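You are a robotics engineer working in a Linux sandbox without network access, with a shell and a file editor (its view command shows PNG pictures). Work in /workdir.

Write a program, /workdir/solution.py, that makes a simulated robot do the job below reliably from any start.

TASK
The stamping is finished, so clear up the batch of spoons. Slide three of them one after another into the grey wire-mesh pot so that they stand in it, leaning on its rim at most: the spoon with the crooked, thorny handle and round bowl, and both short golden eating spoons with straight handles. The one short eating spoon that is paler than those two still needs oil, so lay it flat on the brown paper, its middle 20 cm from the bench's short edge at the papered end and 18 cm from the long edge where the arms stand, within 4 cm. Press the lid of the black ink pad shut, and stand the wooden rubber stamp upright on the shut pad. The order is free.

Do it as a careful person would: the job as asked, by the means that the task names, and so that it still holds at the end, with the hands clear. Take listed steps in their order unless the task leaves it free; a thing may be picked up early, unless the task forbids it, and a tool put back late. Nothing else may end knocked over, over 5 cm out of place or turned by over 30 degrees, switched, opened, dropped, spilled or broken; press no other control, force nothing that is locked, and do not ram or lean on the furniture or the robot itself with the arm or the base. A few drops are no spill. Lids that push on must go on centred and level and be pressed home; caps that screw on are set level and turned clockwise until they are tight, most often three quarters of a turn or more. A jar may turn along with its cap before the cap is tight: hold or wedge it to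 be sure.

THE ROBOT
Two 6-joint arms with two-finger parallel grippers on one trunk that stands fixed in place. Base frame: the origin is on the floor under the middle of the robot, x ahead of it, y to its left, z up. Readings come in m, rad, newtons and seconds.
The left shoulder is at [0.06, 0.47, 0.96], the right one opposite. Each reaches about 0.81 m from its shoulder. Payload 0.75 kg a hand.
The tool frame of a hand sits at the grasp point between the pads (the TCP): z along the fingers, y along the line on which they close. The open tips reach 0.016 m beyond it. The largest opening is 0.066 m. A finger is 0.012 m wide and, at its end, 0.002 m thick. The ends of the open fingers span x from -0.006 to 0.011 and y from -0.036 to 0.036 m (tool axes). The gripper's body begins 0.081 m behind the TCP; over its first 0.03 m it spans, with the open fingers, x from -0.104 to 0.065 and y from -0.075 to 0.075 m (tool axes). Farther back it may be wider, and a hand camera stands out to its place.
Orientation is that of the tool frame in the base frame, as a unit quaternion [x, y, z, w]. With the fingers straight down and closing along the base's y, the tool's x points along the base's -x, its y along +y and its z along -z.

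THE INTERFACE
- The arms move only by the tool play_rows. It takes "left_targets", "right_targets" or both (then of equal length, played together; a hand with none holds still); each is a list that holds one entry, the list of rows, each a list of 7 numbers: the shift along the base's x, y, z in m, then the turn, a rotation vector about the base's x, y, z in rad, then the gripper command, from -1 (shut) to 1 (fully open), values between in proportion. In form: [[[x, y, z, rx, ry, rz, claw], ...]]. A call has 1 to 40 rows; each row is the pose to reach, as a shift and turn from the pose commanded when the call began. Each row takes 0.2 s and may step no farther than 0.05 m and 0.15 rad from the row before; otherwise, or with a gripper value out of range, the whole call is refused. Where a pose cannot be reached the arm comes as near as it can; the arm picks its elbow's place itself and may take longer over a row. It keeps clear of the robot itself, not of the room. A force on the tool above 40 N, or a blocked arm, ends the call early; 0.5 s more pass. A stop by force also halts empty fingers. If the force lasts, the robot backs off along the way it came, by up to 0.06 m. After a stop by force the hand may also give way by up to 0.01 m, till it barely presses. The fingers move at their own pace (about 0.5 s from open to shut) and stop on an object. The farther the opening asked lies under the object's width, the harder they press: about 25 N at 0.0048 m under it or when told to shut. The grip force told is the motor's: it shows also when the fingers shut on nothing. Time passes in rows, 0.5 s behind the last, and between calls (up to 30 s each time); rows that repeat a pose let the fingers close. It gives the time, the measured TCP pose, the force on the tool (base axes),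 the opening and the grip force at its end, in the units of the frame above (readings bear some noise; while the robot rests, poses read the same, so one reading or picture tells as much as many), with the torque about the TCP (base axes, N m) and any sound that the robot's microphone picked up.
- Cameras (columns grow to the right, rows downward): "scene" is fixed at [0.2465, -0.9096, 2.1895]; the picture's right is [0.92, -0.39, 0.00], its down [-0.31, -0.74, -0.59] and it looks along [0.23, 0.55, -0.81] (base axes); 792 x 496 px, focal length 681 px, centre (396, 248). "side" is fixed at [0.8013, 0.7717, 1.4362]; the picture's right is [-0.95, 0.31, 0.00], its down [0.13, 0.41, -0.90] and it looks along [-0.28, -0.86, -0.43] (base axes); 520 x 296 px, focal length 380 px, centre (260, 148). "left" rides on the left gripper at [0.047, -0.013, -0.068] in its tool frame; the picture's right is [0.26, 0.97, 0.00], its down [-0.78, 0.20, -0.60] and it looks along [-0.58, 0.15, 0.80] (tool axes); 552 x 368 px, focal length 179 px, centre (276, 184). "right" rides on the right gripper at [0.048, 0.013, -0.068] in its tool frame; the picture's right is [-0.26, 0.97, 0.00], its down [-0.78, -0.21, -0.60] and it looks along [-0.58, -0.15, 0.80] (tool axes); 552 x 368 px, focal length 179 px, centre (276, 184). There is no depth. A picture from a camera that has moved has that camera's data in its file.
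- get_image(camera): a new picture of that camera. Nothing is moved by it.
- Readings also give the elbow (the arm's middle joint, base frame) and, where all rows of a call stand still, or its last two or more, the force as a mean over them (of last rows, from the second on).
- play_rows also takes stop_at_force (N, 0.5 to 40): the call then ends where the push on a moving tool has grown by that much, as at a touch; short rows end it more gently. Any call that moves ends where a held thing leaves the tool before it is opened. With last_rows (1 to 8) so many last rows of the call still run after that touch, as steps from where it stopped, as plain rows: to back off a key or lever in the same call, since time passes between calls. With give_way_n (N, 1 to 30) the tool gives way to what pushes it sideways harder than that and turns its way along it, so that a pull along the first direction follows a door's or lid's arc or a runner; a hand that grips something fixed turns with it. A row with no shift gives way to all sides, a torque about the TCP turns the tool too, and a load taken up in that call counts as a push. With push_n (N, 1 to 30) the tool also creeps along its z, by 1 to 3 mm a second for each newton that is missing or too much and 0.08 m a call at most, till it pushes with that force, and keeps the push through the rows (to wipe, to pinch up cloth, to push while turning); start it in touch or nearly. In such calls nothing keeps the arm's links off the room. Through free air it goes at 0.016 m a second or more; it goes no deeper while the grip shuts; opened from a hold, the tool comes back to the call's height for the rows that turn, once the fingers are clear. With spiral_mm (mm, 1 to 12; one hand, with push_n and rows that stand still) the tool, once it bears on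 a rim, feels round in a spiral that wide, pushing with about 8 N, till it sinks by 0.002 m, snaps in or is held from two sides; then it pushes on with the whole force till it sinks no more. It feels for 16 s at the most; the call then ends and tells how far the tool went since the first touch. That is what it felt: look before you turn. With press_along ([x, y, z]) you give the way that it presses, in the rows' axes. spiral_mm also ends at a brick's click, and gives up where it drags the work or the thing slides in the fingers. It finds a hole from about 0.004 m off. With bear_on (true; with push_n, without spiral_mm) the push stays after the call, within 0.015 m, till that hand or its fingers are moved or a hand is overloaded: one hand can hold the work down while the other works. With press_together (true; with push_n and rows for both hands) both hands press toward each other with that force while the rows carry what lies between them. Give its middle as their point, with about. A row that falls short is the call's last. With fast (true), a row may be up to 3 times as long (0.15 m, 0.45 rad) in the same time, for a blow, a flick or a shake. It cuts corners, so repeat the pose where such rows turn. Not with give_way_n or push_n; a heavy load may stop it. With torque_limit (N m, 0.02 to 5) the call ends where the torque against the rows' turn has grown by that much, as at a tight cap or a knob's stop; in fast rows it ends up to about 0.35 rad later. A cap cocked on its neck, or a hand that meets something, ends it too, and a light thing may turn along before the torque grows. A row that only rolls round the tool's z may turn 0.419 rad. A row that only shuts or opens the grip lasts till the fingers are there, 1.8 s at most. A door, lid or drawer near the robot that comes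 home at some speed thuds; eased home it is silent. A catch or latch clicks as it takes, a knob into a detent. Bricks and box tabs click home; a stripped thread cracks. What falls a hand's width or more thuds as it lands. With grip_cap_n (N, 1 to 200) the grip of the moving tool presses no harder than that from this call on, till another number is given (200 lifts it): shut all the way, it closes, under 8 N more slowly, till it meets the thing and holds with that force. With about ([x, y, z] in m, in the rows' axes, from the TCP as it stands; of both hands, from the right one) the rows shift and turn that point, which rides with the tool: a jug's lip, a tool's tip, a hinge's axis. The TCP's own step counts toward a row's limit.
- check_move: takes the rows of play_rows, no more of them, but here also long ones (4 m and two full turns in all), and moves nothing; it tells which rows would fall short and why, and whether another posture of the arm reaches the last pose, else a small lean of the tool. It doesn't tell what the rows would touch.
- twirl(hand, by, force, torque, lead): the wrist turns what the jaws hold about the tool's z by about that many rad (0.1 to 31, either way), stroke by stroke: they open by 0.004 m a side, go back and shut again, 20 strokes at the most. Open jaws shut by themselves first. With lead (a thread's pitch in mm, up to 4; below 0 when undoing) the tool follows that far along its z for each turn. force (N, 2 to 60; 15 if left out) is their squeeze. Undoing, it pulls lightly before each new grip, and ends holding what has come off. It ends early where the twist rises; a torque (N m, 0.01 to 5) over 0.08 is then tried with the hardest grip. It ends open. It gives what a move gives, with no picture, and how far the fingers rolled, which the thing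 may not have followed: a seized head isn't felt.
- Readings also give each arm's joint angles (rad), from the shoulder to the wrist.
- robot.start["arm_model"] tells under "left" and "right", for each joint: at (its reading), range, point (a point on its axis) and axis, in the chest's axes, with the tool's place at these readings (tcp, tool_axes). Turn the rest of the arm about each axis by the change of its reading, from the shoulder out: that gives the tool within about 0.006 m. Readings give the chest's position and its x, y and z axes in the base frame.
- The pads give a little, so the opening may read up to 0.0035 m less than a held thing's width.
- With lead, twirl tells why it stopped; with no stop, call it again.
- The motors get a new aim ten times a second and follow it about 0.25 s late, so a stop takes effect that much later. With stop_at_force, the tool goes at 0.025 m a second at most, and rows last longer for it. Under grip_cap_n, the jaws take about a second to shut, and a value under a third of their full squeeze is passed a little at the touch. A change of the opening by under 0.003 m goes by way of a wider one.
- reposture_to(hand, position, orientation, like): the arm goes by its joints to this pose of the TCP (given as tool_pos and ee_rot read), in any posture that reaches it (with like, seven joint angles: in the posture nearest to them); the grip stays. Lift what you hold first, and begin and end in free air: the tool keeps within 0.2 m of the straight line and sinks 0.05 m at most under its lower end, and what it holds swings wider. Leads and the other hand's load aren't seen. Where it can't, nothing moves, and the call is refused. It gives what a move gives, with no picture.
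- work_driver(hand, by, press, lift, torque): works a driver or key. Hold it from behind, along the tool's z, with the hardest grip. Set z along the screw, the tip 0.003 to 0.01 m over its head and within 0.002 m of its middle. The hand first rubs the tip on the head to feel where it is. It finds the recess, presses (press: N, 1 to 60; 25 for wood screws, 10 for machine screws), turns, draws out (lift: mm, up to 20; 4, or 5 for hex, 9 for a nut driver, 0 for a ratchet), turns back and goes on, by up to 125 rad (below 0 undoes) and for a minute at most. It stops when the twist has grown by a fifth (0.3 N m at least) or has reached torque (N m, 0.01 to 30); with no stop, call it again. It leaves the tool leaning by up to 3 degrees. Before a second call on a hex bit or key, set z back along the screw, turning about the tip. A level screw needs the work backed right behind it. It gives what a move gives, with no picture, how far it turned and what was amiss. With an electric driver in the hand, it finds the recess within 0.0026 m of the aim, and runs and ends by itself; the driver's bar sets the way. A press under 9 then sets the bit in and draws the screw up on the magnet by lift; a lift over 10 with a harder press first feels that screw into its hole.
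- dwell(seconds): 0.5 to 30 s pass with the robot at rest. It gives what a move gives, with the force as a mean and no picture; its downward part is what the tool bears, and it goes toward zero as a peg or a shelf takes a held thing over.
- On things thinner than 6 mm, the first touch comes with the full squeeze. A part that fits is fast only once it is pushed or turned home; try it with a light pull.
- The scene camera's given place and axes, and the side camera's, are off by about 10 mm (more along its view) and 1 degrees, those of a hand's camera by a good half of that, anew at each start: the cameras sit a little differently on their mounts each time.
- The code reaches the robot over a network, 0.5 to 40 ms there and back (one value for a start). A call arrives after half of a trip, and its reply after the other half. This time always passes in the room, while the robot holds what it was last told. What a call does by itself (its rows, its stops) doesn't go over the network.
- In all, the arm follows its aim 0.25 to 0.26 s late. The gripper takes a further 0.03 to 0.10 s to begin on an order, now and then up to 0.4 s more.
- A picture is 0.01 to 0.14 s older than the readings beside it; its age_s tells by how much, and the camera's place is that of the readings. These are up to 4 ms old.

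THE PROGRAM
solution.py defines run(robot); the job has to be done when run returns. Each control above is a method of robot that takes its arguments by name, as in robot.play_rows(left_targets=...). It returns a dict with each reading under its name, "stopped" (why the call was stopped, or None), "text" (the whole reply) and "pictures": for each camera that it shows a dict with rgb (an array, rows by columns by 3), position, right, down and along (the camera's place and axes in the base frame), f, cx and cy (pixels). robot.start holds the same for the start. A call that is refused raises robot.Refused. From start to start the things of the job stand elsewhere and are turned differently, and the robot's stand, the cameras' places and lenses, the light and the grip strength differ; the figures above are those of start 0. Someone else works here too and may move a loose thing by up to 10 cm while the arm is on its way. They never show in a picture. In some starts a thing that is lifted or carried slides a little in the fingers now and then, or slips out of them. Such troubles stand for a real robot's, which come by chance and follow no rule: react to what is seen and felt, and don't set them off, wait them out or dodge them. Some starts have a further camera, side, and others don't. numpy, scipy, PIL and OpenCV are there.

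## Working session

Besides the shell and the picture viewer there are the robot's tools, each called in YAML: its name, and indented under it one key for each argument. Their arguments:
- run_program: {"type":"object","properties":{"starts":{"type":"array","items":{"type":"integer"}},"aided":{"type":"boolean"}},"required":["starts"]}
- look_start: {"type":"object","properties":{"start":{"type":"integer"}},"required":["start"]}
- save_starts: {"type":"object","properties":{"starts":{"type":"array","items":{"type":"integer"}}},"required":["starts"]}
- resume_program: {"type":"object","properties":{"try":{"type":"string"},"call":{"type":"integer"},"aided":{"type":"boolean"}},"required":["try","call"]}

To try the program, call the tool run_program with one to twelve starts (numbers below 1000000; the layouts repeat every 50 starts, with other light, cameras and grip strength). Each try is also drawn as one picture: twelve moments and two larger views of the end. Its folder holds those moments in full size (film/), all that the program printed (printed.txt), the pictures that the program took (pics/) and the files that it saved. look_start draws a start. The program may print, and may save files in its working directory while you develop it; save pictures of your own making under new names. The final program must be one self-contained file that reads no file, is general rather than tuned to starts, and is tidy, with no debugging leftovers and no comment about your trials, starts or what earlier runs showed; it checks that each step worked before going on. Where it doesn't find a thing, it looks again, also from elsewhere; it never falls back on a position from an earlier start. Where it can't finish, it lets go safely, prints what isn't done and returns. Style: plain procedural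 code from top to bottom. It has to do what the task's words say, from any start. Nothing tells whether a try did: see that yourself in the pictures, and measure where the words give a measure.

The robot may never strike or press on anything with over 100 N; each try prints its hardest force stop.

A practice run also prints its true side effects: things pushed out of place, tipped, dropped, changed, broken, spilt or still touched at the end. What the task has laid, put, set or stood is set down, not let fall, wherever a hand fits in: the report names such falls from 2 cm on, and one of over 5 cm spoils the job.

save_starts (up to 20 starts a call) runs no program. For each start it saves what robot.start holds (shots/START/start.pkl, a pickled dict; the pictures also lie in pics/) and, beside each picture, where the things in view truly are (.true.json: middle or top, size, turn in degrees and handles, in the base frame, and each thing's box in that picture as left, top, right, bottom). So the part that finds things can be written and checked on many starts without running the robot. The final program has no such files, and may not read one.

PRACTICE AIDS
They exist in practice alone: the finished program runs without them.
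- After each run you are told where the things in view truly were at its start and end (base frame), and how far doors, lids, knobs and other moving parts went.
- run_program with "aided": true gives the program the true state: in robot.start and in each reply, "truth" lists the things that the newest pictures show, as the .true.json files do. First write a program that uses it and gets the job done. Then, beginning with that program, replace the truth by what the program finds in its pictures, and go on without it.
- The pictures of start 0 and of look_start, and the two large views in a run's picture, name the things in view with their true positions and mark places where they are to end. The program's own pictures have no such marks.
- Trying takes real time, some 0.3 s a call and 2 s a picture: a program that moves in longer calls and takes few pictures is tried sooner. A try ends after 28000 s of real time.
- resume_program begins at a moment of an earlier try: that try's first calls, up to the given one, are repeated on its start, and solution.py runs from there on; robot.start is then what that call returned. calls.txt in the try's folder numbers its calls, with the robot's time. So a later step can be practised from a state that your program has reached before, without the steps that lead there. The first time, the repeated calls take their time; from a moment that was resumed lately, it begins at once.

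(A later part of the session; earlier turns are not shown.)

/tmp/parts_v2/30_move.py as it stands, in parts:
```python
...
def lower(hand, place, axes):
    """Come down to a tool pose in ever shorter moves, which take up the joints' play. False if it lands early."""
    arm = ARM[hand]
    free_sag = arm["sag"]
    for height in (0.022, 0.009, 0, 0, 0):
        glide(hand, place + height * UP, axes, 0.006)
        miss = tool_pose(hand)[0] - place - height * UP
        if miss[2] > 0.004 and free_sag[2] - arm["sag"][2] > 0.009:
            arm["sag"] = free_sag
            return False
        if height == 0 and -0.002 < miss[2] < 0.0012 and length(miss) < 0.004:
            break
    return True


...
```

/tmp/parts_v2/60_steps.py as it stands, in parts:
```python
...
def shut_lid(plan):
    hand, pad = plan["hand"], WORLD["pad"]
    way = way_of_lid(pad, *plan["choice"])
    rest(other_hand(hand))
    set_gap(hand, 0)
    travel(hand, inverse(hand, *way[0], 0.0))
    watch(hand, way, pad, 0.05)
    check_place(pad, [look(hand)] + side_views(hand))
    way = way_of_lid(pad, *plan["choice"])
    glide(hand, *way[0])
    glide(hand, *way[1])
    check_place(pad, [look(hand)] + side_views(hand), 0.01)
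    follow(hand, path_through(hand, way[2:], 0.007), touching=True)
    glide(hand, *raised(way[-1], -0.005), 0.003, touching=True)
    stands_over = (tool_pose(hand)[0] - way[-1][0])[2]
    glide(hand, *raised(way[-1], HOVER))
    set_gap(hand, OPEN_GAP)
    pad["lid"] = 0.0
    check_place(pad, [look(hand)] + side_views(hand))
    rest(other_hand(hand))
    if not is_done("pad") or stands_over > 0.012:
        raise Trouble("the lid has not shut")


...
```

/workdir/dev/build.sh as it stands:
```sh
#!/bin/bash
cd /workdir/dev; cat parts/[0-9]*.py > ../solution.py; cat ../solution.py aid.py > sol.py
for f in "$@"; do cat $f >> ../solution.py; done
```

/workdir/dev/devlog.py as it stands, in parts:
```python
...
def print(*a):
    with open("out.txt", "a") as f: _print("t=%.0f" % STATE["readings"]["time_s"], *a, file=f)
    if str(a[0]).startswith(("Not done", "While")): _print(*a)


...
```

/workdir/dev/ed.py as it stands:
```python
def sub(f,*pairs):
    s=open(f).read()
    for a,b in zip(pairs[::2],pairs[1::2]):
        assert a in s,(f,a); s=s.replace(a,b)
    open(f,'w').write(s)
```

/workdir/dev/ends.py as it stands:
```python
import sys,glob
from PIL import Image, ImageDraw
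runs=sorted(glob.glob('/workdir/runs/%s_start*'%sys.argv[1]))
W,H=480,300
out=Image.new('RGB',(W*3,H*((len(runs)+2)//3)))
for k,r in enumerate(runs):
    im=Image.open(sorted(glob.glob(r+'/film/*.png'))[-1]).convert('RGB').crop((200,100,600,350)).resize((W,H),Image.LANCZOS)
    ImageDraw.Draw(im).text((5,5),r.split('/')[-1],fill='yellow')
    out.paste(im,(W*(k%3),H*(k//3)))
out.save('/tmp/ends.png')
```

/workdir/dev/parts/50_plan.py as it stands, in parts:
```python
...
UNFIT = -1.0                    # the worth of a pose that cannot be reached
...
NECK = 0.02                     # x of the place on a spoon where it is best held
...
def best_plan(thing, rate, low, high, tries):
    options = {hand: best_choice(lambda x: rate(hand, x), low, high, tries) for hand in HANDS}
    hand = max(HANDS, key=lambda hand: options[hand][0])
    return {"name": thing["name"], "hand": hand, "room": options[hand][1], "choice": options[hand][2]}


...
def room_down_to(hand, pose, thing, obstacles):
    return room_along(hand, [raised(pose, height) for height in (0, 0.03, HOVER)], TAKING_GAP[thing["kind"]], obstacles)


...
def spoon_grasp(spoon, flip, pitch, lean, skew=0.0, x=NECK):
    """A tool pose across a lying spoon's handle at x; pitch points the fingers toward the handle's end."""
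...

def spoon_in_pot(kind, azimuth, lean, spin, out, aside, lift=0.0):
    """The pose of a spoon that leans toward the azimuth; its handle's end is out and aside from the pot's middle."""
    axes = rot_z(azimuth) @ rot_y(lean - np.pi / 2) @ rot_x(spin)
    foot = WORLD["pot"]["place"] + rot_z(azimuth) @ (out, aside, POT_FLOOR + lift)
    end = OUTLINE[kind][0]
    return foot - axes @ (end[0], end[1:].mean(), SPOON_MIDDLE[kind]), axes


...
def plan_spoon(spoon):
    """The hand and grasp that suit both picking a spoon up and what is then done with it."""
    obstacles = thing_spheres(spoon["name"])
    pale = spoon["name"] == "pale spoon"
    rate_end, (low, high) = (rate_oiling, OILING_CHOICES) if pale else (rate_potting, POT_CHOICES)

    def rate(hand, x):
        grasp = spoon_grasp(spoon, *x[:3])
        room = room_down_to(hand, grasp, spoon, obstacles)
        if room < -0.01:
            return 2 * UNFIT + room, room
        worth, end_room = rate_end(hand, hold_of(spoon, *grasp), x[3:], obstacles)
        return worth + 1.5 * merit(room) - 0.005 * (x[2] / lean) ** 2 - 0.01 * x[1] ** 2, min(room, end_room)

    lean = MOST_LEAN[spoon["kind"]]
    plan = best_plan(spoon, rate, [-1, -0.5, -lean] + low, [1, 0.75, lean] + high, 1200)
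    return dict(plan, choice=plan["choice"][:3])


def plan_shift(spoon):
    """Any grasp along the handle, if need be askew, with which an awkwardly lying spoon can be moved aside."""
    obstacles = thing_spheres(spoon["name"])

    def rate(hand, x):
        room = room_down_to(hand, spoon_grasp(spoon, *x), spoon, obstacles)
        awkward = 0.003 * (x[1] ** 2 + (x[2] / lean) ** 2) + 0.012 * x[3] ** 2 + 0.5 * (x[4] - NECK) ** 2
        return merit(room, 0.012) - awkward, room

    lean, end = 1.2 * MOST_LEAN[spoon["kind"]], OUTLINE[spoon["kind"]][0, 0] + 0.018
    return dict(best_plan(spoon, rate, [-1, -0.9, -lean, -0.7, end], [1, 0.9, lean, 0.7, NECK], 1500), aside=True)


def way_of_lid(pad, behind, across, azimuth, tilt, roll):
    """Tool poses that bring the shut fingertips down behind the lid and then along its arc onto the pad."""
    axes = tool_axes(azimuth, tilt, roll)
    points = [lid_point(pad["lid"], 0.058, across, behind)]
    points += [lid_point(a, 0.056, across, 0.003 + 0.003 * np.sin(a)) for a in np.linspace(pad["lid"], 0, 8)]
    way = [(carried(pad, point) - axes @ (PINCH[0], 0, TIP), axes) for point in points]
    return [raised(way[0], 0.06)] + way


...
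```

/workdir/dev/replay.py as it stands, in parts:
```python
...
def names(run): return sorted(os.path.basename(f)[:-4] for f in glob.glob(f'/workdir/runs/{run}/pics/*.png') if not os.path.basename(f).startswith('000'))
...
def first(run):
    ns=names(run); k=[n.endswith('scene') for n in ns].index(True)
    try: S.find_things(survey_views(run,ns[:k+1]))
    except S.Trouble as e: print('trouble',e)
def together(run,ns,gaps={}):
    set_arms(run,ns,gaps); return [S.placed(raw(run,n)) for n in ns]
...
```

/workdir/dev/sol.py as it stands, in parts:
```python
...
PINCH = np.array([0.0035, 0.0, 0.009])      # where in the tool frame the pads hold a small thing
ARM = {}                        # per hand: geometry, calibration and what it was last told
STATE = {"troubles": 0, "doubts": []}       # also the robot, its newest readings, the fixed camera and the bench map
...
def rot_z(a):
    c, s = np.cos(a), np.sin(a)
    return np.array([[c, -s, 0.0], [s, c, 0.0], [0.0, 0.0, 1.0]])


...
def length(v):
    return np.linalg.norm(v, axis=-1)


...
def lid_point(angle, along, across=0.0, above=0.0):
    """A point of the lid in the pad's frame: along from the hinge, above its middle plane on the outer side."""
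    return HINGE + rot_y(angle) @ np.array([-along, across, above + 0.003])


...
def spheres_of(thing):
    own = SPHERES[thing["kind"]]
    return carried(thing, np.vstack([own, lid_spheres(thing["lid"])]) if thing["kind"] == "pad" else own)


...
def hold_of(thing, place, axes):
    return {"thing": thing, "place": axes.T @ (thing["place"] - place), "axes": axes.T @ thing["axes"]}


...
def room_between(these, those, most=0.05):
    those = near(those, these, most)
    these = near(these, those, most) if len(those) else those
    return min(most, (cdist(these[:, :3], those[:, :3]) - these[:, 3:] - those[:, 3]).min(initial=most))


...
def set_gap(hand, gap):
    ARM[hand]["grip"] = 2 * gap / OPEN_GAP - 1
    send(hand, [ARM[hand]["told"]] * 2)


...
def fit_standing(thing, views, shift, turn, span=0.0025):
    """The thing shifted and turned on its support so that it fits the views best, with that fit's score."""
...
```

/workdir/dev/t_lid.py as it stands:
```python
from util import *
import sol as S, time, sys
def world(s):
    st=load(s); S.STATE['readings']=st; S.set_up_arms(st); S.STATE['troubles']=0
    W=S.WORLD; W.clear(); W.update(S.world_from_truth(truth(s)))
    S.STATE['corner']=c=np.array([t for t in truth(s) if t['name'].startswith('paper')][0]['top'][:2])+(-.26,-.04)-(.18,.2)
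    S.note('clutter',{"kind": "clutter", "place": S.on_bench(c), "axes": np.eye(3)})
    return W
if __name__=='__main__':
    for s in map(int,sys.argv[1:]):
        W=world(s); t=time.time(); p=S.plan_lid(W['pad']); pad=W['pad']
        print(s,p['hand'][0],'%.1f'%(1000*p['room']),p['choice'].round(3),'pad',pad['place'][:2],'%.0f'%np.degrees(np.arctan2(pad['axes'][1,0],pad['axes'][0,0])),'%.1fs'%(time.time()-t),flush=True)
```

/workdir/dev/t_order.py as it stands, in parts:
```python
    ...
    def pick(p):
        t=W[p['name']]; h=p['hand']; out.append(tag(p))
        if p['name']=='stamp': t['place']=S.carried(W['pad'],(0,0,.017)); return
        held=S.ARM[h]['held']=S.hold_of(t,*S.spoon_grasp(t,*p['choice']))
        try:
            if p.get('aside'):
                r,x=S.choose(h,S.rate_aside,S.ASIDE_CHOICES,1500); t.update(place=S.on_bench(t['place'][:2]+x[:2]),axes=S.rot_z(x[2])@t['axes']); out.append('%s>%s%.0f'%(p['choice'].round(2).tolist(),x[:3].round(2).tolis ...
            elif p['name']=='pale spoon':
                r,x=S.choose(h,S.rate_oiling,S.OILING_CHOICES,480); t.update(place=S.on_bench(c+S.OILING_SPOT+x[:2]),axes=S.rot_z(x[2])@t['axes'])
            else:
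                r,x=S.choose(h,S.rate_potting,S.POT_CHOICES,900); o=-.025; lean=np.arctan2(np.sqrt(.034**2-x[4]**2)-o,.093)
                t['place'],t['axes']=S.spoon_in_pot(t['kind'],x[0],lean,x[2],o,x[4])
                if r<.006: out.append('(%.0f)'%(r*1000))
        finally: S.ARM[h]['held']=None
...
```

```bash
cd /workdir/dev; python3 - <<'E'
from ed import sub
sub('parts/50_plan.py',
'lid_point(pad["lid"], 0.058, across, behind)','lid_point(pad["lid"], 0.056, across, behind)',
'''def spoon_in_pot(kind,''','''def swung(thing, grasp, skew):
    """The thing as fingers that close askew turn it."""
    pinch = grasp[0] + grasp[1] @ PINCH
    return dict(thing, place=pinch + rot_z(skew) @ (thing["place"] - pinch), axes=rot_z(skew) @ thing["axes"])


def room_to_lift(spoon, grasp, skew, obstacles):
    """The room that the spoon has as it swings and rises; how close it already lies to things is not held against it."""
    lying, gripped = spheres_of(spoon), spheres_of(swung(spoon, grasp, skew))
    swept = [(lying + gripped) / 2] + [gripped + (0, 0, height, 0) for height in np.arange(0, 0.1, 0.014)]
    return room_between(np.vstack(swept), obstacles) + max(0.012 - room_between(lying, obstacles), 0)


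def spoon_in_pot(kind,''',
'''    plan = best_plan(spoon, rate, [-1, -0.5, -lean] + low, [1, 0.75, lean] + high, 1200)
    return dict(plan, choice=plan["choice"][:3])
''','''    plan = best_plan(spoon, rate, [-1, -0.5, -lean] + low, [1, 0.75, lean] + high, 1200)
    lifting = room_to_lift(spoon, spoon_grasp(spoon, *plan["choice"][:3]), 0, obstacles)
    return dict(plan, choice=plan["choice"][:3], room=min(plan["room"], lifting))
''',
'''        room = room_down_to(hand, spoon_grasp(spoon, *x), spoon, obstacles)
''','''        grasp = spoon_grasp(spoon, *x)
        room = room_down_to(hand, grasp, spoon, obstacles)
        room = min(room, room_to_lift(spoon, grasp, x[3], obstacles)) if room > UNFIT else room
''',
'''    return dict(best_plan(spoon, rate, [-1, -0.9, -lean, -0.7, end], [1, 0.9, lean, 0.7, NECK], 1500), aside=True)
''','''    plan = best_plan(spoon, rate, [-1, -0.9, -lean, -0.7, end], [1, 0.9, lean, 0.7, NECK], 1500)
    return dict(plan, aside=True, skew=plan["choice"][3])
''')
sub('parts/60_steps.py',
'''    set_gap(hand, 0)
    ARM[hand]["held"] = dict(''','''    set_gap(hand, 0)
    thing.update(swung(thing, grasp, plan.get("skew", 0)))
    ARM[hand]["held"] = dict(''')
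sub('t_order.py',"        held=S.ARM[h]['held']=S.hold_of(t,*S.spoon_grasp(t,*p['choice']))","        g=S.spoon_grasp(t,*p['choice']); t.update(S.swung(t,g,p.get('skew',0))); held=S.ARM[h]['held']=S.hold_of(t,*g)")
E
./build.sh; export OMP_NUM_THREADS=1; (timeout 560 python3 t_order.py $(seq 0 24) > /tmp/o1.txt & timeout 560 python3 t_order.py $(seq 25 49) > /tmp/o2.txt; wait); cat /tmp/o1.txt /tmp/o2.txt
```

```text
0 paL29 goL6 otR17 thR14 paR31 stL49 
1 paL32 goL~20 [-0.09, -0.37, -0.03, -0.06, 0.02]>[-0.04, 0.04, 0.63]27 goL15 otR14 thR14 paR31 stL41 
2 paL20 goR11 otR18 thR16 paR31 stL32 
3 paL31 goL11 otR17 thR~19 [0.57, 0.59, -0.04, 0.13, -0.0]>[-0.09, -0.01, -0.0]19 thR14 paR25 stL39 
4 paL29 goL16 otR15 thR16 paR21 stL34 
5 paL29 otR16 goL9 thR16 paR19 stL32 
6 paL22 goL~25 [0.77, -0.35, -0.01, -0.04, 0.01]>[-0.06, 0.04, 0.88]26 goL15 otR14 thR~18 [0.78, 0.62, -0.04, 0.13, -0.0]>[-0.04, 0.0, 1.26]18 thR13 paR15 stL28 
7 paL30 goL~21 !no way was f goL~21 [-0.38, -0.51, -0.01, -0.08, -0.0]>[-0.07, 0.05, -2.18]17 goL16 otR14 thR~18 [0.51, 0.62, -0.04, 0.13, -0.0]>[-0.09, -0.06, 0.02]18 thR15 paR20 stL38 
8 paL30 goL17 otR15 thR15 paR31 stL38 
9 paL30 otR17 goL18 thL~17 [0.6, 0.63, -0.04, 0.14, -0.0]>[-0.03, 0.08, 0.0]18 thL16 paR22 stL49 
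10 paL32 goL15 otR18 thR17 paR32 stL33 
11 paL27 goL~21 [-0.49, -0.54, -0.01, -0.09, 0.01]>[-0.12, 0.03, 0.63]21 goL16 otR17 thR17 paR30 stL31 
12 paL32 otR16 goL9 thR17 paR19 stL36 
13 paL25 goL13 otR18 thR14 paR32 stL39 
14 paL30 goL12 otR17 thR11 paR30 stL48 
15 paL31 otR15 goL14 thR~19 [0.51, 0.59, -0.04, 0.13, -0.0]>[-0.04, 0.01, 1.32]19 thR14 paR16 stL49 
16 paL27 goL~26 [0.37, -0.35, -0.01, -0.04, 0.01]>[-0.04, 0.04, 0.86]26 goL15 otR14 thR16 paR14 stL33 
17 paL23 goL11 otR17 thR16 paR31 stL49 
18 paL31 goL~15 [-0.29, 0.53, 0.01, -0.39, 0.02]>[-0.06, 0.0, 0.18]16 goL16 otR18 thR15 paR32 stL41 
19 paL13 goL15 otR15 thR~18 [0.81, 0.62, -0.04, 0.13, -0.0]>[-0.04, 0.01, 1.24]18 thR14 paR27 stL40 
20 paL16 goL14 otR16 thR~19 [0.39, 0.59, -0.04, 0.13, -0.0]>[-0.04, 0.01, 1.32]20 thR17 paR25 stL31 
21 paL26 goL15 otR17 thR14 paR31 stL49 
22 paL28 goL10 otR14 thR16 paR20 stL49 
23 paL31 goL9 otR17 thR14 paR32 stL37 
24 paL31 otR17 goR16 thR13 paR25 stL44 
25 paL30 goL15 otR16 thR10 paR~31 [-0.21, -0.01, -0.0, 0.0, 0.02]>[-0.04, -0.01, -0.04]32 paR4 stL49 
26 paL18 goL~19 [-0.27, -0.55, -0.03, -0.11, 0.02]>[-0.15, 0.14, -1.04]21 otR16 goL14 thR15 paR29 stL34 
27 paL15 goL~17 [-0.92, -0.37, -0.01, 0.03, 0.02]>[-0.15, 0.15, 1.47]26 goL16 otR13 thR12 paR31 stL35 
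28 paL29 goL~26 [0.27, -0.14, -0.0, -0.04, -0.02]>[-0.14, 0.04, -1.55]32 goL16 otR17 thR~19 [0.67, 0.59, -0.04, 0.13, -0.0]>[-0.09, -0.01, -0.0]19 thR17 paR24 stL41 
29 paL32 goL7 otR18 thR10 paR19 stL41 
30 paL29 otR15 goL6 thR17 paR17 stL46 
31 paL29 goL16 otR18 thR16 paR26 stL35 
32 paL31 goL~24 [0.7, -0.37, -0.0, -0.03, 0.0]>[-0.08, 0.02, -0.85]25 otR16 goR15 thR~22 [0.92, 0.5, -0.05, 0.14, -0.01]>[-0.04, -0.02, 1.23]22 thR15 paR~31 [0.26, 0.01, -0.0, 0.0, 0.02]>[-0.05, 0.0, -0.07]32 paR21 stL36 
33 paL32 goL~27 [-0.94, -0.32, 0.0, 0.0, 0.01]>[-0.08, 0.0, 1.48]28 goL16 otR18 thR16 paR31 stL37 
34 paL28 goL~25 [0.34, -0.35, -0.01, -0.06, 0.01]>[-0.03, 0.04, 0.77]26 otR16 goL18 thR15 paR31 stL37 
35 paL31 otR16 goL13 thR17 paR21 stL49 
36 paL31 goR16 otR17 thR16 paR17 stL45 
37 paL32 goL~21 [-0.25, -0.52, -0.01, -0.13, -0.04]>[-0.1, 0.02, 0.97]22 goL15 otR14 thR~18 [0.29, 0.62, -0.04, 0.13, -0.0]>[-0.09, -0.03, 0.0]18 thR14 paR31 stL48 
38 paL31 goL17 otR15 thR15 paR9 stL46 
39 paL23 otR15 goL10 thR17 paR7 stL36 
40 paL27 goL~22 [0.89, -0.4, -0.01, -0.11, -0.05]>[-0.1, -0.0, 1.07]23 goL16 otR18 thR10 paR31 stL47 
41 paL26 goL17 otR14 thR16 paR31 stL42 
42 paL32 goL~24 [0.68, -0.38, 0.01, 0.06, 0.0]>[-0.07, 0.06, -0.57]25 goL16 otR18 thR12 paR23 stL35 
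43 paL30 goL15 otR13 thR14 paR31 stL38 
44 paL31 goL16 otR15 thR~18 [0.92, 0.62, -0.04, 0.13, -0.0]>[-0.09, -0.01, 0.0]18 thR14 paR27 stL26 
45 paL27 goL11 otR18 thR14 paR31 stL41 
46 paL29 otR10 goL15 thR~17 [0.27, 0.61, -0.05, 0.14, -0.01]>[-0.14, -0.08, 0.64]19 thR16 paR17 stL35 
47 paL31 goL~19 [-0.83, -0.57, 0.02, 0.24, 0.01]>[-0.11, 0.12, 0.62]20 goL16 otR17 thR17 paR32 stL40 
48 paL31 otR8 goL~18 [0.8, 0.62, -0.03, 0.39, 0.01]>[-0.0, 0.0, 0.36]18 goL17 thR~14 [0.5, 0.73, -0.06, 0.23, -0.0]>[-0.09, -0.06, -0.0]15 thR15 paR17 stL49 
49 paL25 otR12 goL13 thR~19 [0.61, 0.59, -0.04, 0.13, -0.0]>[-0.03, -0.0, 1.37]19 thR17 paR10 stL47 
```

```bash
cd /workdir/dev; diff -r /tmp/parts_v2 parts; awk 'length>120{print FILENAME": "FNR}' parts/*.py; ls ../runs | tail -3
```

```text
diff -r /tmp/parts_v2/50_plan.py parts/50_plan.py
68a69,81
> def swung(thing, grasp, skew):
>     """The thing as fingers that close askew turn it."""
>     pinch = grasp[0] + grasp[1] @ PINCH
>     return dict(thing, place=pinch + rot_z(skew) @ (thing["place"] - pinch), axes=rot_z(skew) @ thing["axes"])
> 
> 
> def room_to_lift(spoon, grasp, skew, obstacles):
>     """The room that the spoon has as it swings and rises; how close it already lies to things is not held against it."""
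>     lying, gripped = spheres_of(spoon), spheres_of(swung(spoon, grasp, skew))
>     swept = [(lying + gripped) / 2] + [gripped + (0, 0, height, 0) for height in np.arange(0, 0.1, 0.014)]
>     return room_between(np.vstack(swept), obstacles) + max(0.012 - room_between(lying, obstacles), 0)
> 
> 
157c170,171
<     return dict(plan, choice=plan["choice"][:3])
---
>     lifting = room_to_lift(spoon, spoon_grasp(spoon, *plan["choice"][:3]), 0, obstacles)
>     return dict(plan, choice=plan["choice"][:3], room=min(plan["room"], lifting))
165c179,181
<         room = room_down_to(hand, spoon_grasp(spoon, *x), spoon, obstacles)
---
>         grasp = spoon_grasp(spoon, *x)
>         room = room_down_to(hand, grasp, spoon, obstacles)
>         room = min(room, room_to_lift(spoon, grasp, x[3], obstacles)) if room > UNFIT else room
170c186,187
<     return dict(best_plan(spoon, rate, [-1, -0.9, -lean, -0.7, end], [1, 0.9, lean, 0.7, NECK], 1500), aside=True)
---
>     plan = best_plan(spoon, rate, [-1, -0.9, -lean, -0.7, end], [1, 0.9, lean, 0.7, NECK], 1500)
>     return dict(plan, aside=True, skew=plan["choice"][3])
173c190
< def way_of_lid(pad, across, azimuth, tilt, roll):
---
> def way_of_lid(pad, behind, across, azimuth, tilt, roll):
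176c193
<     points = [lid_point(pad["lid"], 0.056, across, 0.026)]
---
>     points = [lid_point(pad["lid"], 0.056, across, behind)]
191c208
<         return merit(behind) + merit(pushing) - 0.02 * x[2] ** 2 - 3 * x[0] ** 2, min(behind, pushing)
---
>         return 2 * merit(behind) + merit(pushing) - 0.015 * x[3] ** 2 - 3 * x[1] ** 2, min(behind, pushing)
193c210
<     return best_plan(pad, rate, [-0.04, -np.pi, 0, -np.pi], [0.04, np.pi, 0.7, np.pi], 600)
---
>     return best_plan(pad, rate, [0.024, -0.04, -np.pi, 0, -np.pi], [0.045, 0.04, np.pi, 0.8, np.pi], 1500)
diff -r /tmp/parts_v2/60_steps.py parts/60_steps.py
79a80
>     thing.update(swung(thing, grasp, plan.get("skew", 0)))
parts/50_plan.py: 76
042_start127
042_start129
042_start132
```

```bash
cd /workdir/dev; python3 - <<'E'
from ed import sub
sub('parts/50_plan.py','"""The room that the spoon has as it swings and rises; how close it already lies to things is not held against it."""','"""The spoon\'s room as it swings and rises; how close it already lies to things is not held against it."""')
sub('parts/30_move.py',"if miss[2] > 0.004 and free_sag[2] - arm[\"sag\"][2] > 0.009:","if miss[2] > 0.004 and min(free_sag[2], 0) - arm[\"sag\"][2] > 0.009:")
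E
./build.sh
python3 - <<'E'
from t_lid import *
r=[]
for s in range(50):
    W=world(s); d=W['pot']['place'][:2]-S.STATE['corner']-S.OILING_SPOT; r.append((round(S.length(d)*1000),s,(1000*d).round().tolist()))
print(sorted(r)[:14])
E
```

```text
[(65, 25, [-52.0, 39.0]), (74, 46, [-66.0, 33.0]), (78, 32, [-74.0, 25.0]), (83, 39, [-79.0, 27.0]), (91, 38, [-86.0, 29.0]), (95, 5, [-80.0, 52.0]), (96, 24, [-87.0, 41.0]), (99, 4, [-63.0, 76.0]), (99, 12, [-82.0, 56.0]), (99, 30, [-93.0, 35.0]), (101, 16, [-55.0, 85.0]), (102, 7, [-78.0, 65.0]), (105, 15, [-98.0, 37.0]), (105, 36, [-87.0, 59.0])]
```

run_program:
  starts: [169,177,126,148,125,107,118,146]

```text
start 169: the program ran to its end; ended at 449 s after 274 calls; force stops 0; side effects: none; picture: runs/043_start169/film.png
truly, at the start (base frame, m): round thorn spoon middle [0.631, -0.12, 0.889], turned 162.0 degrees; brush pot top [0.478, 0.013, 0.884], turned 172.0 degrees; finished eating spoon middle [0.539, 0.119, 0.886], turned 162.0 degrees; finished eating spoon middle [0.54, -0.209, 0.886], turned 0.0 degrees; sanded eating spoon middle [0.54, -0.269, 0.886], turned 0.0 degrees; papered oiling area top [0.78, -0.07, 0.88], turned 90.0 degrees; ink pad lid middle [0.535, 0.334, 0.924], turned to 100.5 degrees (shut 0.0, open 180.0); rubber stamp middle [0.37, 0.237, 0.919], turned -113.0 degrees; ink pad middle [0.539, 0.285, 0.887], turned 5.0 degrees; brush pot middle [0.478, 0.013, 0.929], turned 172.0 degrees; oil pump middle [0.524, 0.45, 1.074], slid to -0.0 (shut 0.0, open 0.013)
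truly, at the end (base frame, m): round thorn spoon middle [0.507, -0.01, 0.971], turned -10.0 degrees; brush pot top [0.479, 0.013, 0.884], turned 173.0 degrees; finished eating spoon middle [0.493, 0.017, 0.958], turned 0.0 degrees; finished eating spoon middle [0.489, 0.032, 0.965], turned -6.0 degrees; sanded eating spoon middle [0.522, -0.114, 0.886], turned 49.0 degrees; papered oiling area top [0.78, -0.07, 0.88], turned 90.0 degrees; ink pad lid middle [0.541, 0.285, 0.895], turned to -0.0 degrees (shut 0.0, open 180.0); rubber stamp middle [0.542, 0.285, 0.936], turned -106.0 degrees; ink pad middle [0.541, 0.284, 0.887], turned 5.0 degrees; oil pump middle [0.524, 0.45, 1.074], slid to -0.0 (shut 0.0, open 0.013); warming plate plug middle [0.415, 0.71, 0.975], turned 90.0 degrees; warming plate cord middle [0.45, 0.662, 0.894]
truly, parts that move: ink pad lid turns from 0 (shut) to 180 (open) degrees: 100.5 at the start, -0 to 100.5 on the way, -0 at the end; oil pump slides from 0 (shut) to 13 (open) mm: -0 at the start, -0 to -0 on the way, -0 at the end

start 177: the program ran to its end; ended at 425 s after 255 calls; force stops 0; side effects: none; picture: runs/043_start177/film.png
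truly, at the start (base frame, m): round thorn spoon middle [0.581, -0.17, 0.889], turned 162.0 degrees; brush pot top [0.401, -0.018, 0.884], turned 97.0 degrees; finished eating spoon middle [0.49, 0.061, 0.886], turned 0.0 degrees; finished eating spoon middle [0.49, -0.259, 0.886], turned 0.0 degrees; sanded eating spoon middle [0.49, -0.319, 0.886], turned 0.0 degrees; papered oiling area top [0.73, -0.12, 0.88], turned 90.0 degrees; ink pad lid middle [0.526, 0.093, 0.924], turned to 100.5 degrees (shut 0.0, open 180.0); rubber stamp middle [0.418, 0.147, 0.919], turned 1.0 degrees; ink pad middle [0.524, 0.142, 0.887], turned -178.0 degrees; brush pot middle [0.401, -0.018, 0.929], turned 97.0 degrees; oil pump middle [0.474, 0.4, 1.074], slid to -0.0 (shut 0.0, open 0.013); oil jar middle [0.687, 0.075, 0.912], turned 52.0 degrees
truly, at the end (base frame, m): round thorn spoon middle [0.408, -0.044, 0.982], turned -18.0 degrees; brush pot top [0.401, -0.019, 0.884], turned 98.0 degrees; finished eating spoon middle [0.415, -0.014, 0.958], turned 2.0 degrees; finished eating spoon middle [0.415, -0.034, 0.964], turned -10.0 degrees; sanded eating spoon middle [0.473, -0.159, 0.886], turned -104.0 degrees; papered oiling area top [0.73, -0.12, 0.88], turned 90.0 degrees; ink pad lid middle [0.526, 0.141, 0.895], turned to -0.0 degrees (shut 0.0, open 180.0); rubber stamp middle [0.525, 0.139, 0.936], turned -17.0 degrees; ink pad middle [0.526, 0.141, 0.887], turned -178.0 degrees; oil pump middle [0.474, 0.4, 1.074], slid to -0.0 (shut 0.0, open 0.013); warming plate plug middle [0.365, 0.66, 0.975], turned 90.0 degrees; warming plate cord middle [0.4, 0.612, 0.894]; oil warming pan middle [0.605, 0.625, 1.02], turned 90.0 degrees
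truly, parts that move: ink pad lid turns from 0 (shut) to 180 (open) degrees: 100.5 at the start, -0 to 100.5 on the way, -0 at the end; oil pump slides from 0 (shut) to 13 (open) mm: -0 at the start, -0 to -0 on the way, -0 at the end

start 126: the program ran to its end; ended at 668 s after 371 calls; force stops 0; side effects: none; picture: runs/043_start126/film.png
truly, at the start (base frame, m): round thorn spoon middle [0.631, -0.17, 0.889], turned 162.0 degrees; brush pot top [0.448, -0.047, 0.884], turned 127.0 degrees; finished eating spoon middle [0.54, 0.06, 0.886], turned 0.0 degrees; finished eating spoon middle [0.54, -0.26, 0.886], turned 0.0 degrees; sanded eating spoon middle [0.54, -0.32, 0.886], turned 0.0 degrees; papered oiling area top [0.78, -0.12, 0.88], turned 90.0 degrees; ink pad lid middle [0.567, 0.188, 0.924], turned to 100.5 degrees (shut 0.0, open 180.0); rubber stamp middle [0.381, 0.055, 0.919], turned 10.0 degrees; ink pad middle [0.518, 0.185, 0.887], turned -86.0 degrees; brush pot middle [0.448, -0.047, 0.929], turned 127.0 degrees; oil pump middle [0.525, 0.4, 1.074], slid to -0.0 (shut 0.0, open 0.013)
truly, at the end (base frame, m): round thorn spoon middle [0.473, -0.075, 0.976], turned -4.0 degrees; brush pot top [0.448, -0.05, 0.884], turned 125.0 degrees; finished eating spoon middle [0.439, -0.031, 0.96], turned 157.0 degrees; finished eating spoon middle [0.461, -0.05, 0.958], turned 5.0 degrees; sanded eating spoon middle [0.523, -0.163, 0.886], turned -142.0 degrees; papered oiling area top [0.78, -0.12, 0.88], turned 90.0 degrees; ink pad lid middle [0.52, 0.184, 0.895], turned to -0.0 degrees (shut 0.0, open 180.0); rubber stamp middle [0.517, 0.182, 0.936], turned 18.0 degrees; ink pad middle [0.519, 0.184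, 0.887], turned -86.0 degrees; oil pump middle [0.525, 0.4, 1.074], slid to -0.0 (shut 0.0, open 0.013); warming plate plug middle [0.415, 0.66, 0.975], turned 90.0 degrees; warming plate cord middle [0.451, 0.612, 0.894]
truly, parts that move: ink pad lid turns from 0 (shut) to 180 (open) degrees: 100.5 at the start, -0 to 100.5 on the way, -0 at the end; oil pump slides from 0 (shut) to 13 (open) mm: -0 at the start, -0 to -0 on the way, -0 at the end
Looking again: the golden spoon is not seen where it should be
Looking again: a move of the right arm ended early: stopped in row 10 (right hand): the held thing left the tool; the commanded pose is now the measured one

start 148: the program ran to its end; ended at 516 s after 314 calls; force stops 0; side effects: none; picture: runs/043_start148/film.png
truly, at the start (base frame, m): round thorn spoon middle [0.631, -0.07, 0.889], turned 162.0 degrees; brush pot top [0.421, -0.006, 0.884], turned -135.0 degrees; finished eating spoon middle [0.563, 0.125, 0.886], turned 60.0 degrees; finished eating spoon middle [0.54, -0.16, 0.886], turned 0.0 degrees; sanded eating spoon middle [0.54, -0.22, 0.886], turned 0.0 degrees; papered oiling area top [0.78, -0.02, 0.88], turned 90.0 degrees; ink pad lid middle [0.394, 0.294, 0.924], turned to 100.5 degrees (shut 0.0, open 180.0); rubber stamp middle [0.398, 0.192, 0.919], turned 174.0 degrees; ink pad middle [0.427, 0.33, 0.887], turned 137.0 degrees; oil pump middle [0.525, 0.5, 1.074], slid to -0.0 (shut 0.0, open 0.013); brush pot middle [0.421, -0.006, 0.929], turned -135.0 degrees
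truly, at the end (base frame, m): round thorn spoon middle [0.434, -0.045, 0.974], turned -40.0 degrees; brush pot top [0.425, -0.01, 0.884], turned -132.0 degrees; finished eating spoon middle [0.442, -0.005, 0.959], turned -16.0 degrees; finished eating spoon middle [0.44, -0.026, 0.966], turned 20.0 degrees; sanded eating spoon middle [0.528, -0.072, 0.886], turned -83.0 degrees; papered oiling area top [0.78, -0.02, 0.88], turned 90.0 degrees; ink pad lid middle [0.43, 0.329, 0.895], turned to -0.0 degrees (shut 0.0, open 180.0); rubber stamp middle [0.431, 0.331, 0.936], turned -152.0 degrees; ink pad middle [0.43, 0.33, 0.887], turned 137.0 degrees; oil pump middle [0.525, 0.5, 1.074], slid to -0.0 (shut 0.0, open 0.013)
truly, parts that move: ink pad lid turns from 0 (shut) to 180 (open) degrees: 100.5 at the start, -0 to 100.5 on the way, -0 at the end; oil pump slides from 0 (shut) to 13 (open) mm: -0 at the start, -0 to -0 on the way, -0 at the end

start 125: the program ran to its end; ended at 491 s after 289 calls; force stops 0; side effects: none; picture: runs/043_start125/film.png
truly, at the start (base frame, m): round thorn spoon middle [0.634, -0.165, 0.889], turned 90.0 degrees; brush pot top [0.418, -0.021, 0.884], turned 86.0 degrees; finished eating spoon middle [0.454, 0.103, 0.886], turned -21.0 degrees; finished eating spoon middle [0.49, -0.16, 0.886], turned 0.0 degrees; sanded eating spoon middle [0.49, -0.22, 0.886], turned 0.0 degrees; papered oiling area top [0.73, -0.02, 0.88], turned 90.0 degrees; ink pad lid middle [0.469, 0.292, 0.924], turned to 100.5 degrees (shut 0.0, open 180.0); rubber stamp middle [0.307, 0.13, 0.919], turned 92.0 degrees; ink pad middle [0.459, 0.244, 0.887], turned -11.0 degrees; brush pot middle [0.418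, -0.021, 0.929], turned 86.0 degrees; oil pump middle [0.475, 0.5, 1.074], slid to -0.0 (shut 0.0, open 0.013); oil jar middle [0.687, 0.175, 0.912], turned 52.0 degrees; oil jar lid middle [0.675, 0.435, 0.885], turned 90.0 degrees; square spatula middle [0.745, 0.019, 0.887], turned -177.0 degrees
truly, at the end (base frame, m): round thorn spoon middle [0.44, -0.059, 0.975], turned -22.0 degrees; brush pot top [0.42, -0.028, 0.884], turned 87.0 degrees; finished eating spoon middle [0.434, -0.033, 0.958], turned -11.0 degrees; finished eating spoon middle [0.437, -0.013, 0.964], turned 23.0 degrees; sanded eating spoon middle [0.473, -0.078, 0.886], turned -118.0 degrees; papered oiling area top [0.73, -0.02, 0.88], turned 90.0 degrees; ink pad lid middle [0.46, 0.243, 0.895], turned to -0.0 degrees (shut 0.0, open 180.0); rubber stamp middle [0.458, 0.239, 0.936], turned 139.0 degrees; ink pad middle [0.46, 0.243, 0.887], turned -11.0 degrees; oil pump middle [0.475, 0.5, 1.074], slid to -0.0 (shut 0.0, open 0.013); warming plate plug middle [0.365, 0.76, 0.975], turned 90.0 degrees
truly, parts that move: ink pad lid turns from 0 (shut) to 180 (open) degrees: 100.5 at the start, -0 to 100.5 on the way, -0 at the end; oil pump slides from 0 (shut) to 13 (open) mm: -0 at the start, -0 to -0 on the way, -0 at the end

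start 107: the program ran to its end; ended at 501 s after 298 calls; force stops 0; side effects: none; picture: runs/043_start107/film.png
truly, at the start (base frame, m): round thorn spoon middle [0.631, -0.12, 0.889], turned 162.0 degrees; brush pot top [0.442, -0.045, 0.884], turned -141.0 degrees; finished eating spoon middle [0.554, 0.072, 0.886], turned 6.0 degrees; finished eating spoon middle [0.54, -0.21, 0.886], turned 0.0 degrees; sanded eating spoon middle [0.54, -0.27, 0.886], turned 0.0 degrees; papered oiling area top [0.78, -0.07, 0.88], turned 90.0 degrees; ink pad lid middle [0.449, 0.187, 0.924], turned to 100.5 degrees (shut 0.0, open 180.0); rubber stamp middle [0.38, 0.088, 0.919], turned -143.0 degrees; ink pad middle [0.462, 0.235, 0.887], turned 164.0 degrees; brush pot middle [0.442, -0.045, 0.929], turned -141.0 degrees; oil pump middle [0.525, 0.45, 1.074], slid to -0.0 (shut 0.0, open 0.013)
truly, at the end (base frame, m): round thorn spoon middle [0.428, -0.024, 0.987], turned 93.0 degrees; brush pot top [0.444, -0.047, 0.884], turned -141.0 degrees; finished eating spoon middle [0.459, -0.048, 0.958], turned 17.0 degrees; finished eating spoon middle [0.454, -0.027, 0.965], turned -6.0 degrees; sanded eating spoon middle [0.526, -0.121, 0.886], turned 86.0 degrees; papered oiling area top [0.78, -0.07, 0.88], turned 90.0 degrees; ink pad lid middle [0.463, 0.234, 0.895], turned to -0.0 degrees (shut 0.0, open 180.0); rubber stamp middle [0.461, 0.234, 0.936], turned -106.0 degrees; ink pad middle [0.463, 0.235, 0.887], turned 164.0 degrees; oil pump middle [0.525, 0.45, 1.074], slid to -0.0 (shut 0.0, open 0.013); warming plate plug middle [0.415, 0.71, 0.975], turned 90.0 degrees
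truly, parts that move: ink pad lid turns from 0 (shut) to 180 (open) degrees: 100.5 at the start, -0 to 100.5 on the way, -0 at the end; oil pump slides from 0 (shut) to 13 (open) mm: -0 at the start, -0 to -0 on the way, -0 at the end

start 118: the program ran to its end; ended at 498 s after 290 calls; force stops 0; side effects: none; picture: runs/043_start118/film.png
truly, at the start (base frame, m): round thorn spoon middle [0.581, -0.22, 0.889], turned 162.0 degrees; brush pot top [0.471, -0.065, 0.884], turned 63.0 degrees; finished eating spoon middle [0.521, 0.038, 0.886], turned 180.0 degrees; finished eating spoon middle [0.49, -0.31, 0.886], turned 0.0 degrees; sanded eating spoon middle [0.49, -0.37, 0.886], turned 0.0 degrees; papered oiling area top [0.73, -0.17, 0.88], turned 90.0 degrees; ink pad lid middle [0.432, 0.152, 0.924], turned to 100.5 degrees (shut 0.0, open 180.0); rubber stamp middle [0.386, 0.23, 0.919], turned 136.0 degrees; ink pad middle [0.481, 0.146, 0.887], turned 83.0 degrees; brush pot middle [0.471, -0.065, 0.929], turned 63.0 degrees; oil pump middle [0.475, 0.35, 1.074], slid to -0.0 (shut 0.0, open 0.013)
truly, at the end (base frame, m): round thorn spoon middle [0.492, -0.077, 0.981], turned 0.0 degrees; brush pot top [0.476, -0.057, 0.884], turned 67.0 degrees; finished eating spoon middle [0.49, -0.061, 0.958], turned -7.0 degrees; finished eating spoon middle [0.459, -0.048, 0.959], turned -169.0 degrees; sanded eating spoon middle [0.47, -0.202, 0.886], turned -36.0 degrees; papered oiling area top [0.73, -0.17, 0.88], turned 90.0 degrees; ink pad lid middle [0.481, 0.146, 0.895], turned to -0.0 degrees (shut 0.0, open 180.0); rubber stamp middle [0.483, 0.142, 0.936], turned 75.0 degrees; ink pad middle [0.482,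 0.146, 0.887], turned 83.0 degrees; oil pump middle [0.475, 0.35, 1.074], slid to -0.0 (shut 0.0, open 0.013); warming plate plug middle [0.365, 0.61, 0.975], turned 90.0 degrees; warming plate cord middle [0.401, 0.562, 0.894]; oil warming pan middle [0.605, 0.575, 1.02], turned 90.0 degrees
truly, parts that move: ink pad lid turns from 0 (shut) to 180 (open) degrees: 100.5 at the start, -0 to 100.5 on the way, -0 at the end; oil pump slides from 0 (shut) to 13 (open) mm: -0 at the start, -0 to -0 on the way, -0 at the end

start 146: the program ran to its end; ended at 525 s after 302 calls; force stops 0; side effects: none; picture: runs/043_start146/film.png
truly, at the start (base frame, m): round thorn spoon middle [0.631, -0.12, 0.889], turned 162.0 degrees; brush pot top [0.454, -0.077, 0.884], turned -164.0 degrees; finished eating spoon middle [0.508, 0.087, 0.886], turned 103.0 degrees; finished eating spoon middle [0.54, -0.209, 0.886], turned 0.0 degrees; sanded eating spoon middle [0.574, -0.275, 0.886], turned -172.0 degrees; papered oiling area top [0.78, -0.07, 0.88], turned 90.0 degrees; ink pad lid middle [0.561, 0.222, 0.924], turned to 100.5 degrees (shut 0.0, open 180.0); rubber stamp middle [0.401, 0.188, 0.919], turned 22.0 degrees; ink pad middle [0.572, 0.27, 0.887], turned 167.0 degrees; brush pot middle [0.454, -0.077, 0.929], turned -164.0 degrees; oil pump middle [0.524, 0.45, 1.074], slid to -0.0 (shut 0.0, open 0.013)
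truly, at the end (base frame, m): round thorn spoon middle [0.47, -0.085, 0.984], turned 15.0 degrees; brush pot top [0.436, -0.07, 0.884], turned -176.0 degrees; finished eating spoon middle [0.417, -0.059, 0.962], turned 98.0 degrees; finished eating spoon middle [0.45, -0.063, 0.958], turned 7.0 degrees; sanded eating spoon middle [0.509, -0.12, 0.886], turned -104.0 degrees; papered oiling area top [0.78, -0.07, 0.88], turned 90.0 degrees; ink pad lid middle [0.573, 0.269, 0.895], turned to -0.0 degrees (shut 0.0, open 180.0); rubber stamp middle [0.573, 0.273, 0.936], turned 44.0 degrees; ink pad middle [0.574, 0.27, 0.887], turned 167.0 degrees; oil pump middle [0.524, 0.45, 1.074], slid to -0.0 (shut 0.0, open 0.013); brush pot middle [0.436, -0.07, 0.929], turned -176.0 degrees
truly, parts that move: ink pad lid turns from 0 (shut) to 180 (open) degrees: 100.5 at the start, -0 to 100.5 on the way, -0 at the end; oil pump slides from 0 (shut) to 13 (open) mm: -0 at the start, -0 to -0 on the way, -0 at the end
```

```bash
cd /workdir; cp solution.py dev/v3_clean.py; cmp solution.py runs/043_start169/solution.py && echo same; python3 dev/ends.py 043
```

```text
same
```

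View /tmp/ends.png

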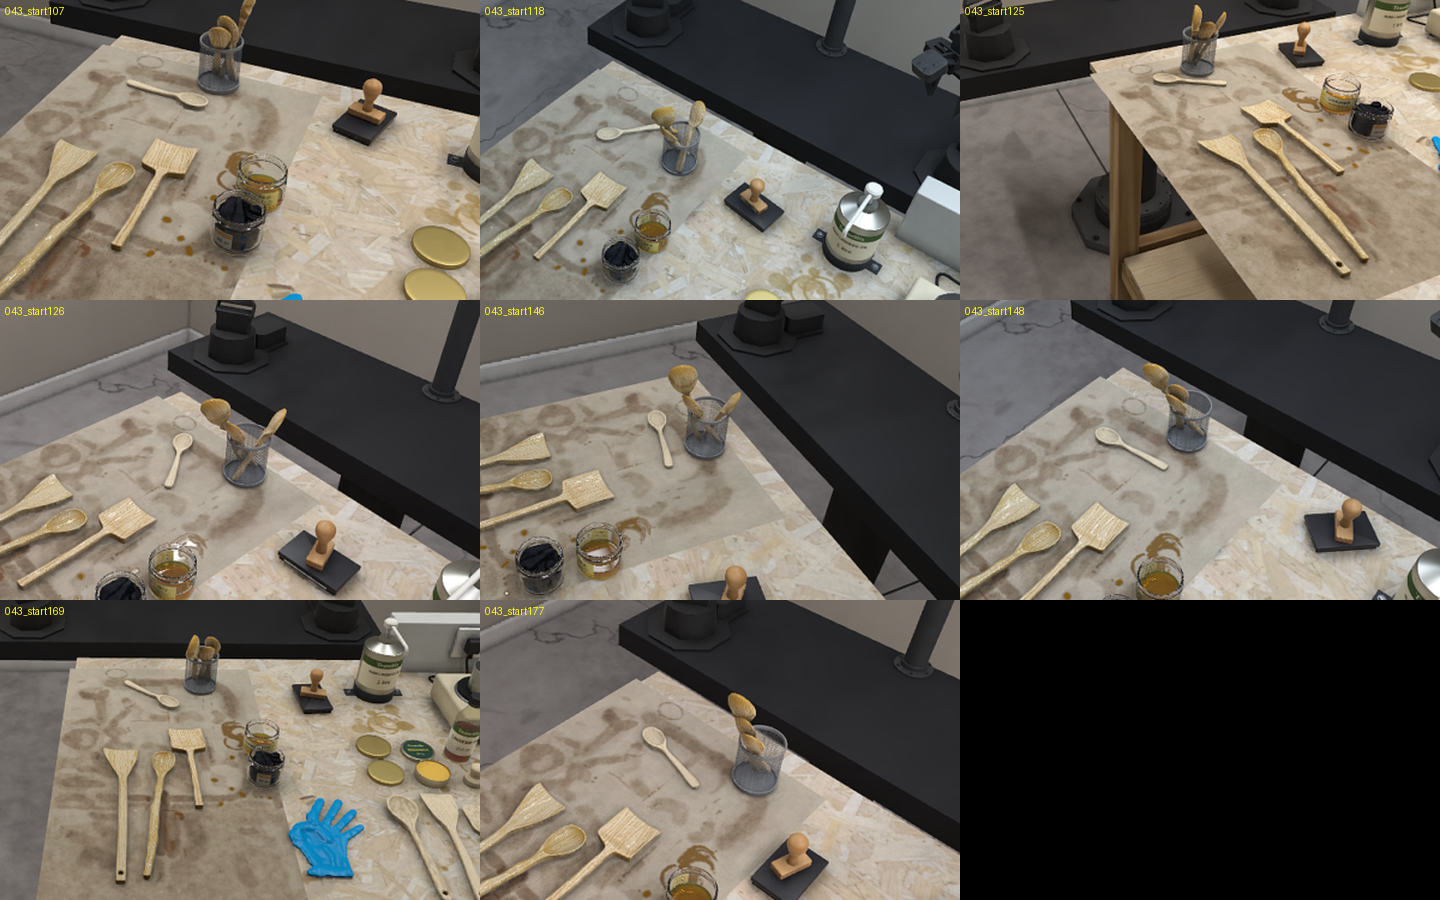

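```bash
cd /workdir/dev; cat > /tmp/rpot.py <<'E'
import sys; sys.path.insert(0,'/workdir/dev')
from replay import *
run=sys.argv[1]; first(run); W=S.WORLD; pot=dict(W['pot']); p0=pot['place'].copy()
N=names(run); N=N[[n.endswith('scene') for n in N].index(True)+1:]
out=[]
for n in N:
    try:
        v=together(run,[n])[0]
    except Exception as e: continue
    f=S.fit_standing(pot,[v],0.03,0.1)
    if f['score']>0.25: out.append('%s(%.0f,%.0f|%.2f)'%(n,*(1000*(f['place']-p0))[:2],f['score']))
    else: out.append(n)
print(' '.join(out))
E
export OMP_NUM_THREADS=1; (python3 /tmp/rpot.py 043_start146 > /tmp/p1.txt 2>&1 & python3 /tmp/rpot.py 042_start119 > /tmp/p2.txt 2>&1; wait); cat /tmp/p1.txt; echo; cut -c1-1500 /tmp/p2.txt
```

```text
041_left 042_right 043_scene(2,1|0.37) 046_left(-5,5|0.28) 047_right 048_scene(1,2|0.42) 054_left(2,4|0.45) 055_right 056_scene(1,2|0.51) 061_right 063_right 081_left(1,2|0.37) 082_right 084_scene(2,2|0.31) 090_left(2,5|0.33) 091_scene(3,4|0.32) 094_left(1,4|0.33) 102_right(-1,1|0.37) 103_scene(2,4|0.51) 108_left 110_left 128_right(-1,-2|0.49) 129_left(-3,-1|0.44) 130_scene(-1,3|0.47) 136_right(-0,-3|0.50) 137_left(-3,-0|0.46) 138_scene(-2,3|0.47) 144_right(0,-5|0.49) 145_scene(-1,5|0.47) 148_right(0,-3|0.51) 151_left 152_scene(-1,4|0.49) 158_right 160_right 173_right(-1,-4|0.52) 179_right(-1,-5|0.49) 183_right(3,-3|0.50) 185_right(2,-20|0.39) 201_left(-2,5|0.42) 202_right 203_scene(-0,4|0.49) 208_left(-2,4|0.41) 209_right 210_scene(-0,4|0.50) 216_left(-11,9|0.45) 217_scene(-10,8|0.45) 220_left(-12,10|0.44) 224_right(-12,2|0.32) 225_scene(-10,8|0.45) 231_right 233_right 249_right(-5,2|0.53) 256_right(-10,4|0.50) 263_left 265_left 275_right 276_left 277_scene(-15,9|0.44) 282_right 283_left(-17,10|0.29) 284_scene(-15,10|0.44) 289_right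 290_left 291_scene(-15,10|0.45) 295_right 296_scene(-15,9|0.44) 300_right 301_left(-14,13|0.42) 308_right 312_right(-21,-0|0.37) 315_right 317_right 321_left 323_left(-21,8|0.42) 327_left(-11,11|0.41) 329_left(-17,10|0.45) 331_left 333_scene(-15,9|0.44)

038_left(-6,14|0.54) 040_left(-7,14|0.50) 059_right(-0,-3|0.50) 060_left 061_scene(1,-2|0.35) 068_right(-0,-3|0.48) 069_scene(2,-3|0.34) 072_right(-0,-3|0.47) 076_left(-6,4|0.37) 077_scene(1,-2|0.45) 084_right 086_right 104_left(1,3|0.49) 105_right 106_scene(1,-2|0.44) 112_left(2,4|0.48) 113_scene(1,-4|0.40) 116_left(1,3|0.48) 122_right(-3,-6|0.37) 123_scene(1,-2|0.43) 126_right 128_right 141_right 147_right 152_right(15,-30|0.26) 154_right(-18,30|0.27) 172_left(-1,4|0.45) 173_right 174_scene(1,-2|0.43) 179_left(0,4|0.46) 180_right 181_scene(1,-2|0.42) 186_left(-1,5|0.45) 187_right 188_scene(1,-2|0.42) 193_left(-1,4|0.46) 194_right 195_scene(1,-2|0.42) 200_left(-1,4|0.44) 201_right 202_scene(1,-2|0.43) 206_right 213_right 215_right 217_right(-1,30|0.26) 233_left(-0,4|0.44) 234_right 235_scene(2,-2|0.42) 241_left(7,-8|0.44) 242_scene(10,-16|0.41) 245_left(1,-8|0.41) 249_right(-2,-18|0.34) 250_scene(4,-15|0.41) 253_right 255_right 267_right 273_right 280_left 281_right(-1,-11|0.54) 282_scene(4,-15|0.41) 285_left 286_right(-2,-11|0.54) 287_scene(4,-15|0.41) 294_right(6,-25|0.29) 297_right(-5,-21|0.33) 301_right(-3,-21|0.36) 303_right 307_left(-4,-1|0.37) 309_left(-2,-13|0.44) 312_left(3,-10|0.41) 314_left(1,-8|0.42) 317_left 319_scene(4,-15|0.42) 325_left 326_right(5,-12|0.34) 327_scene(4,-15|0.41) 330_left 331_right(12,-16|0.36) 332_scene(4,-15|0.41) 339_right 342_right(-1,-19|0.35) 346_right(-9,-27|0.29) 348_right 352_left(3,-11|0.43) 354_left(-2,-12|0.42) 357_left(3,-10|0.41)
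```

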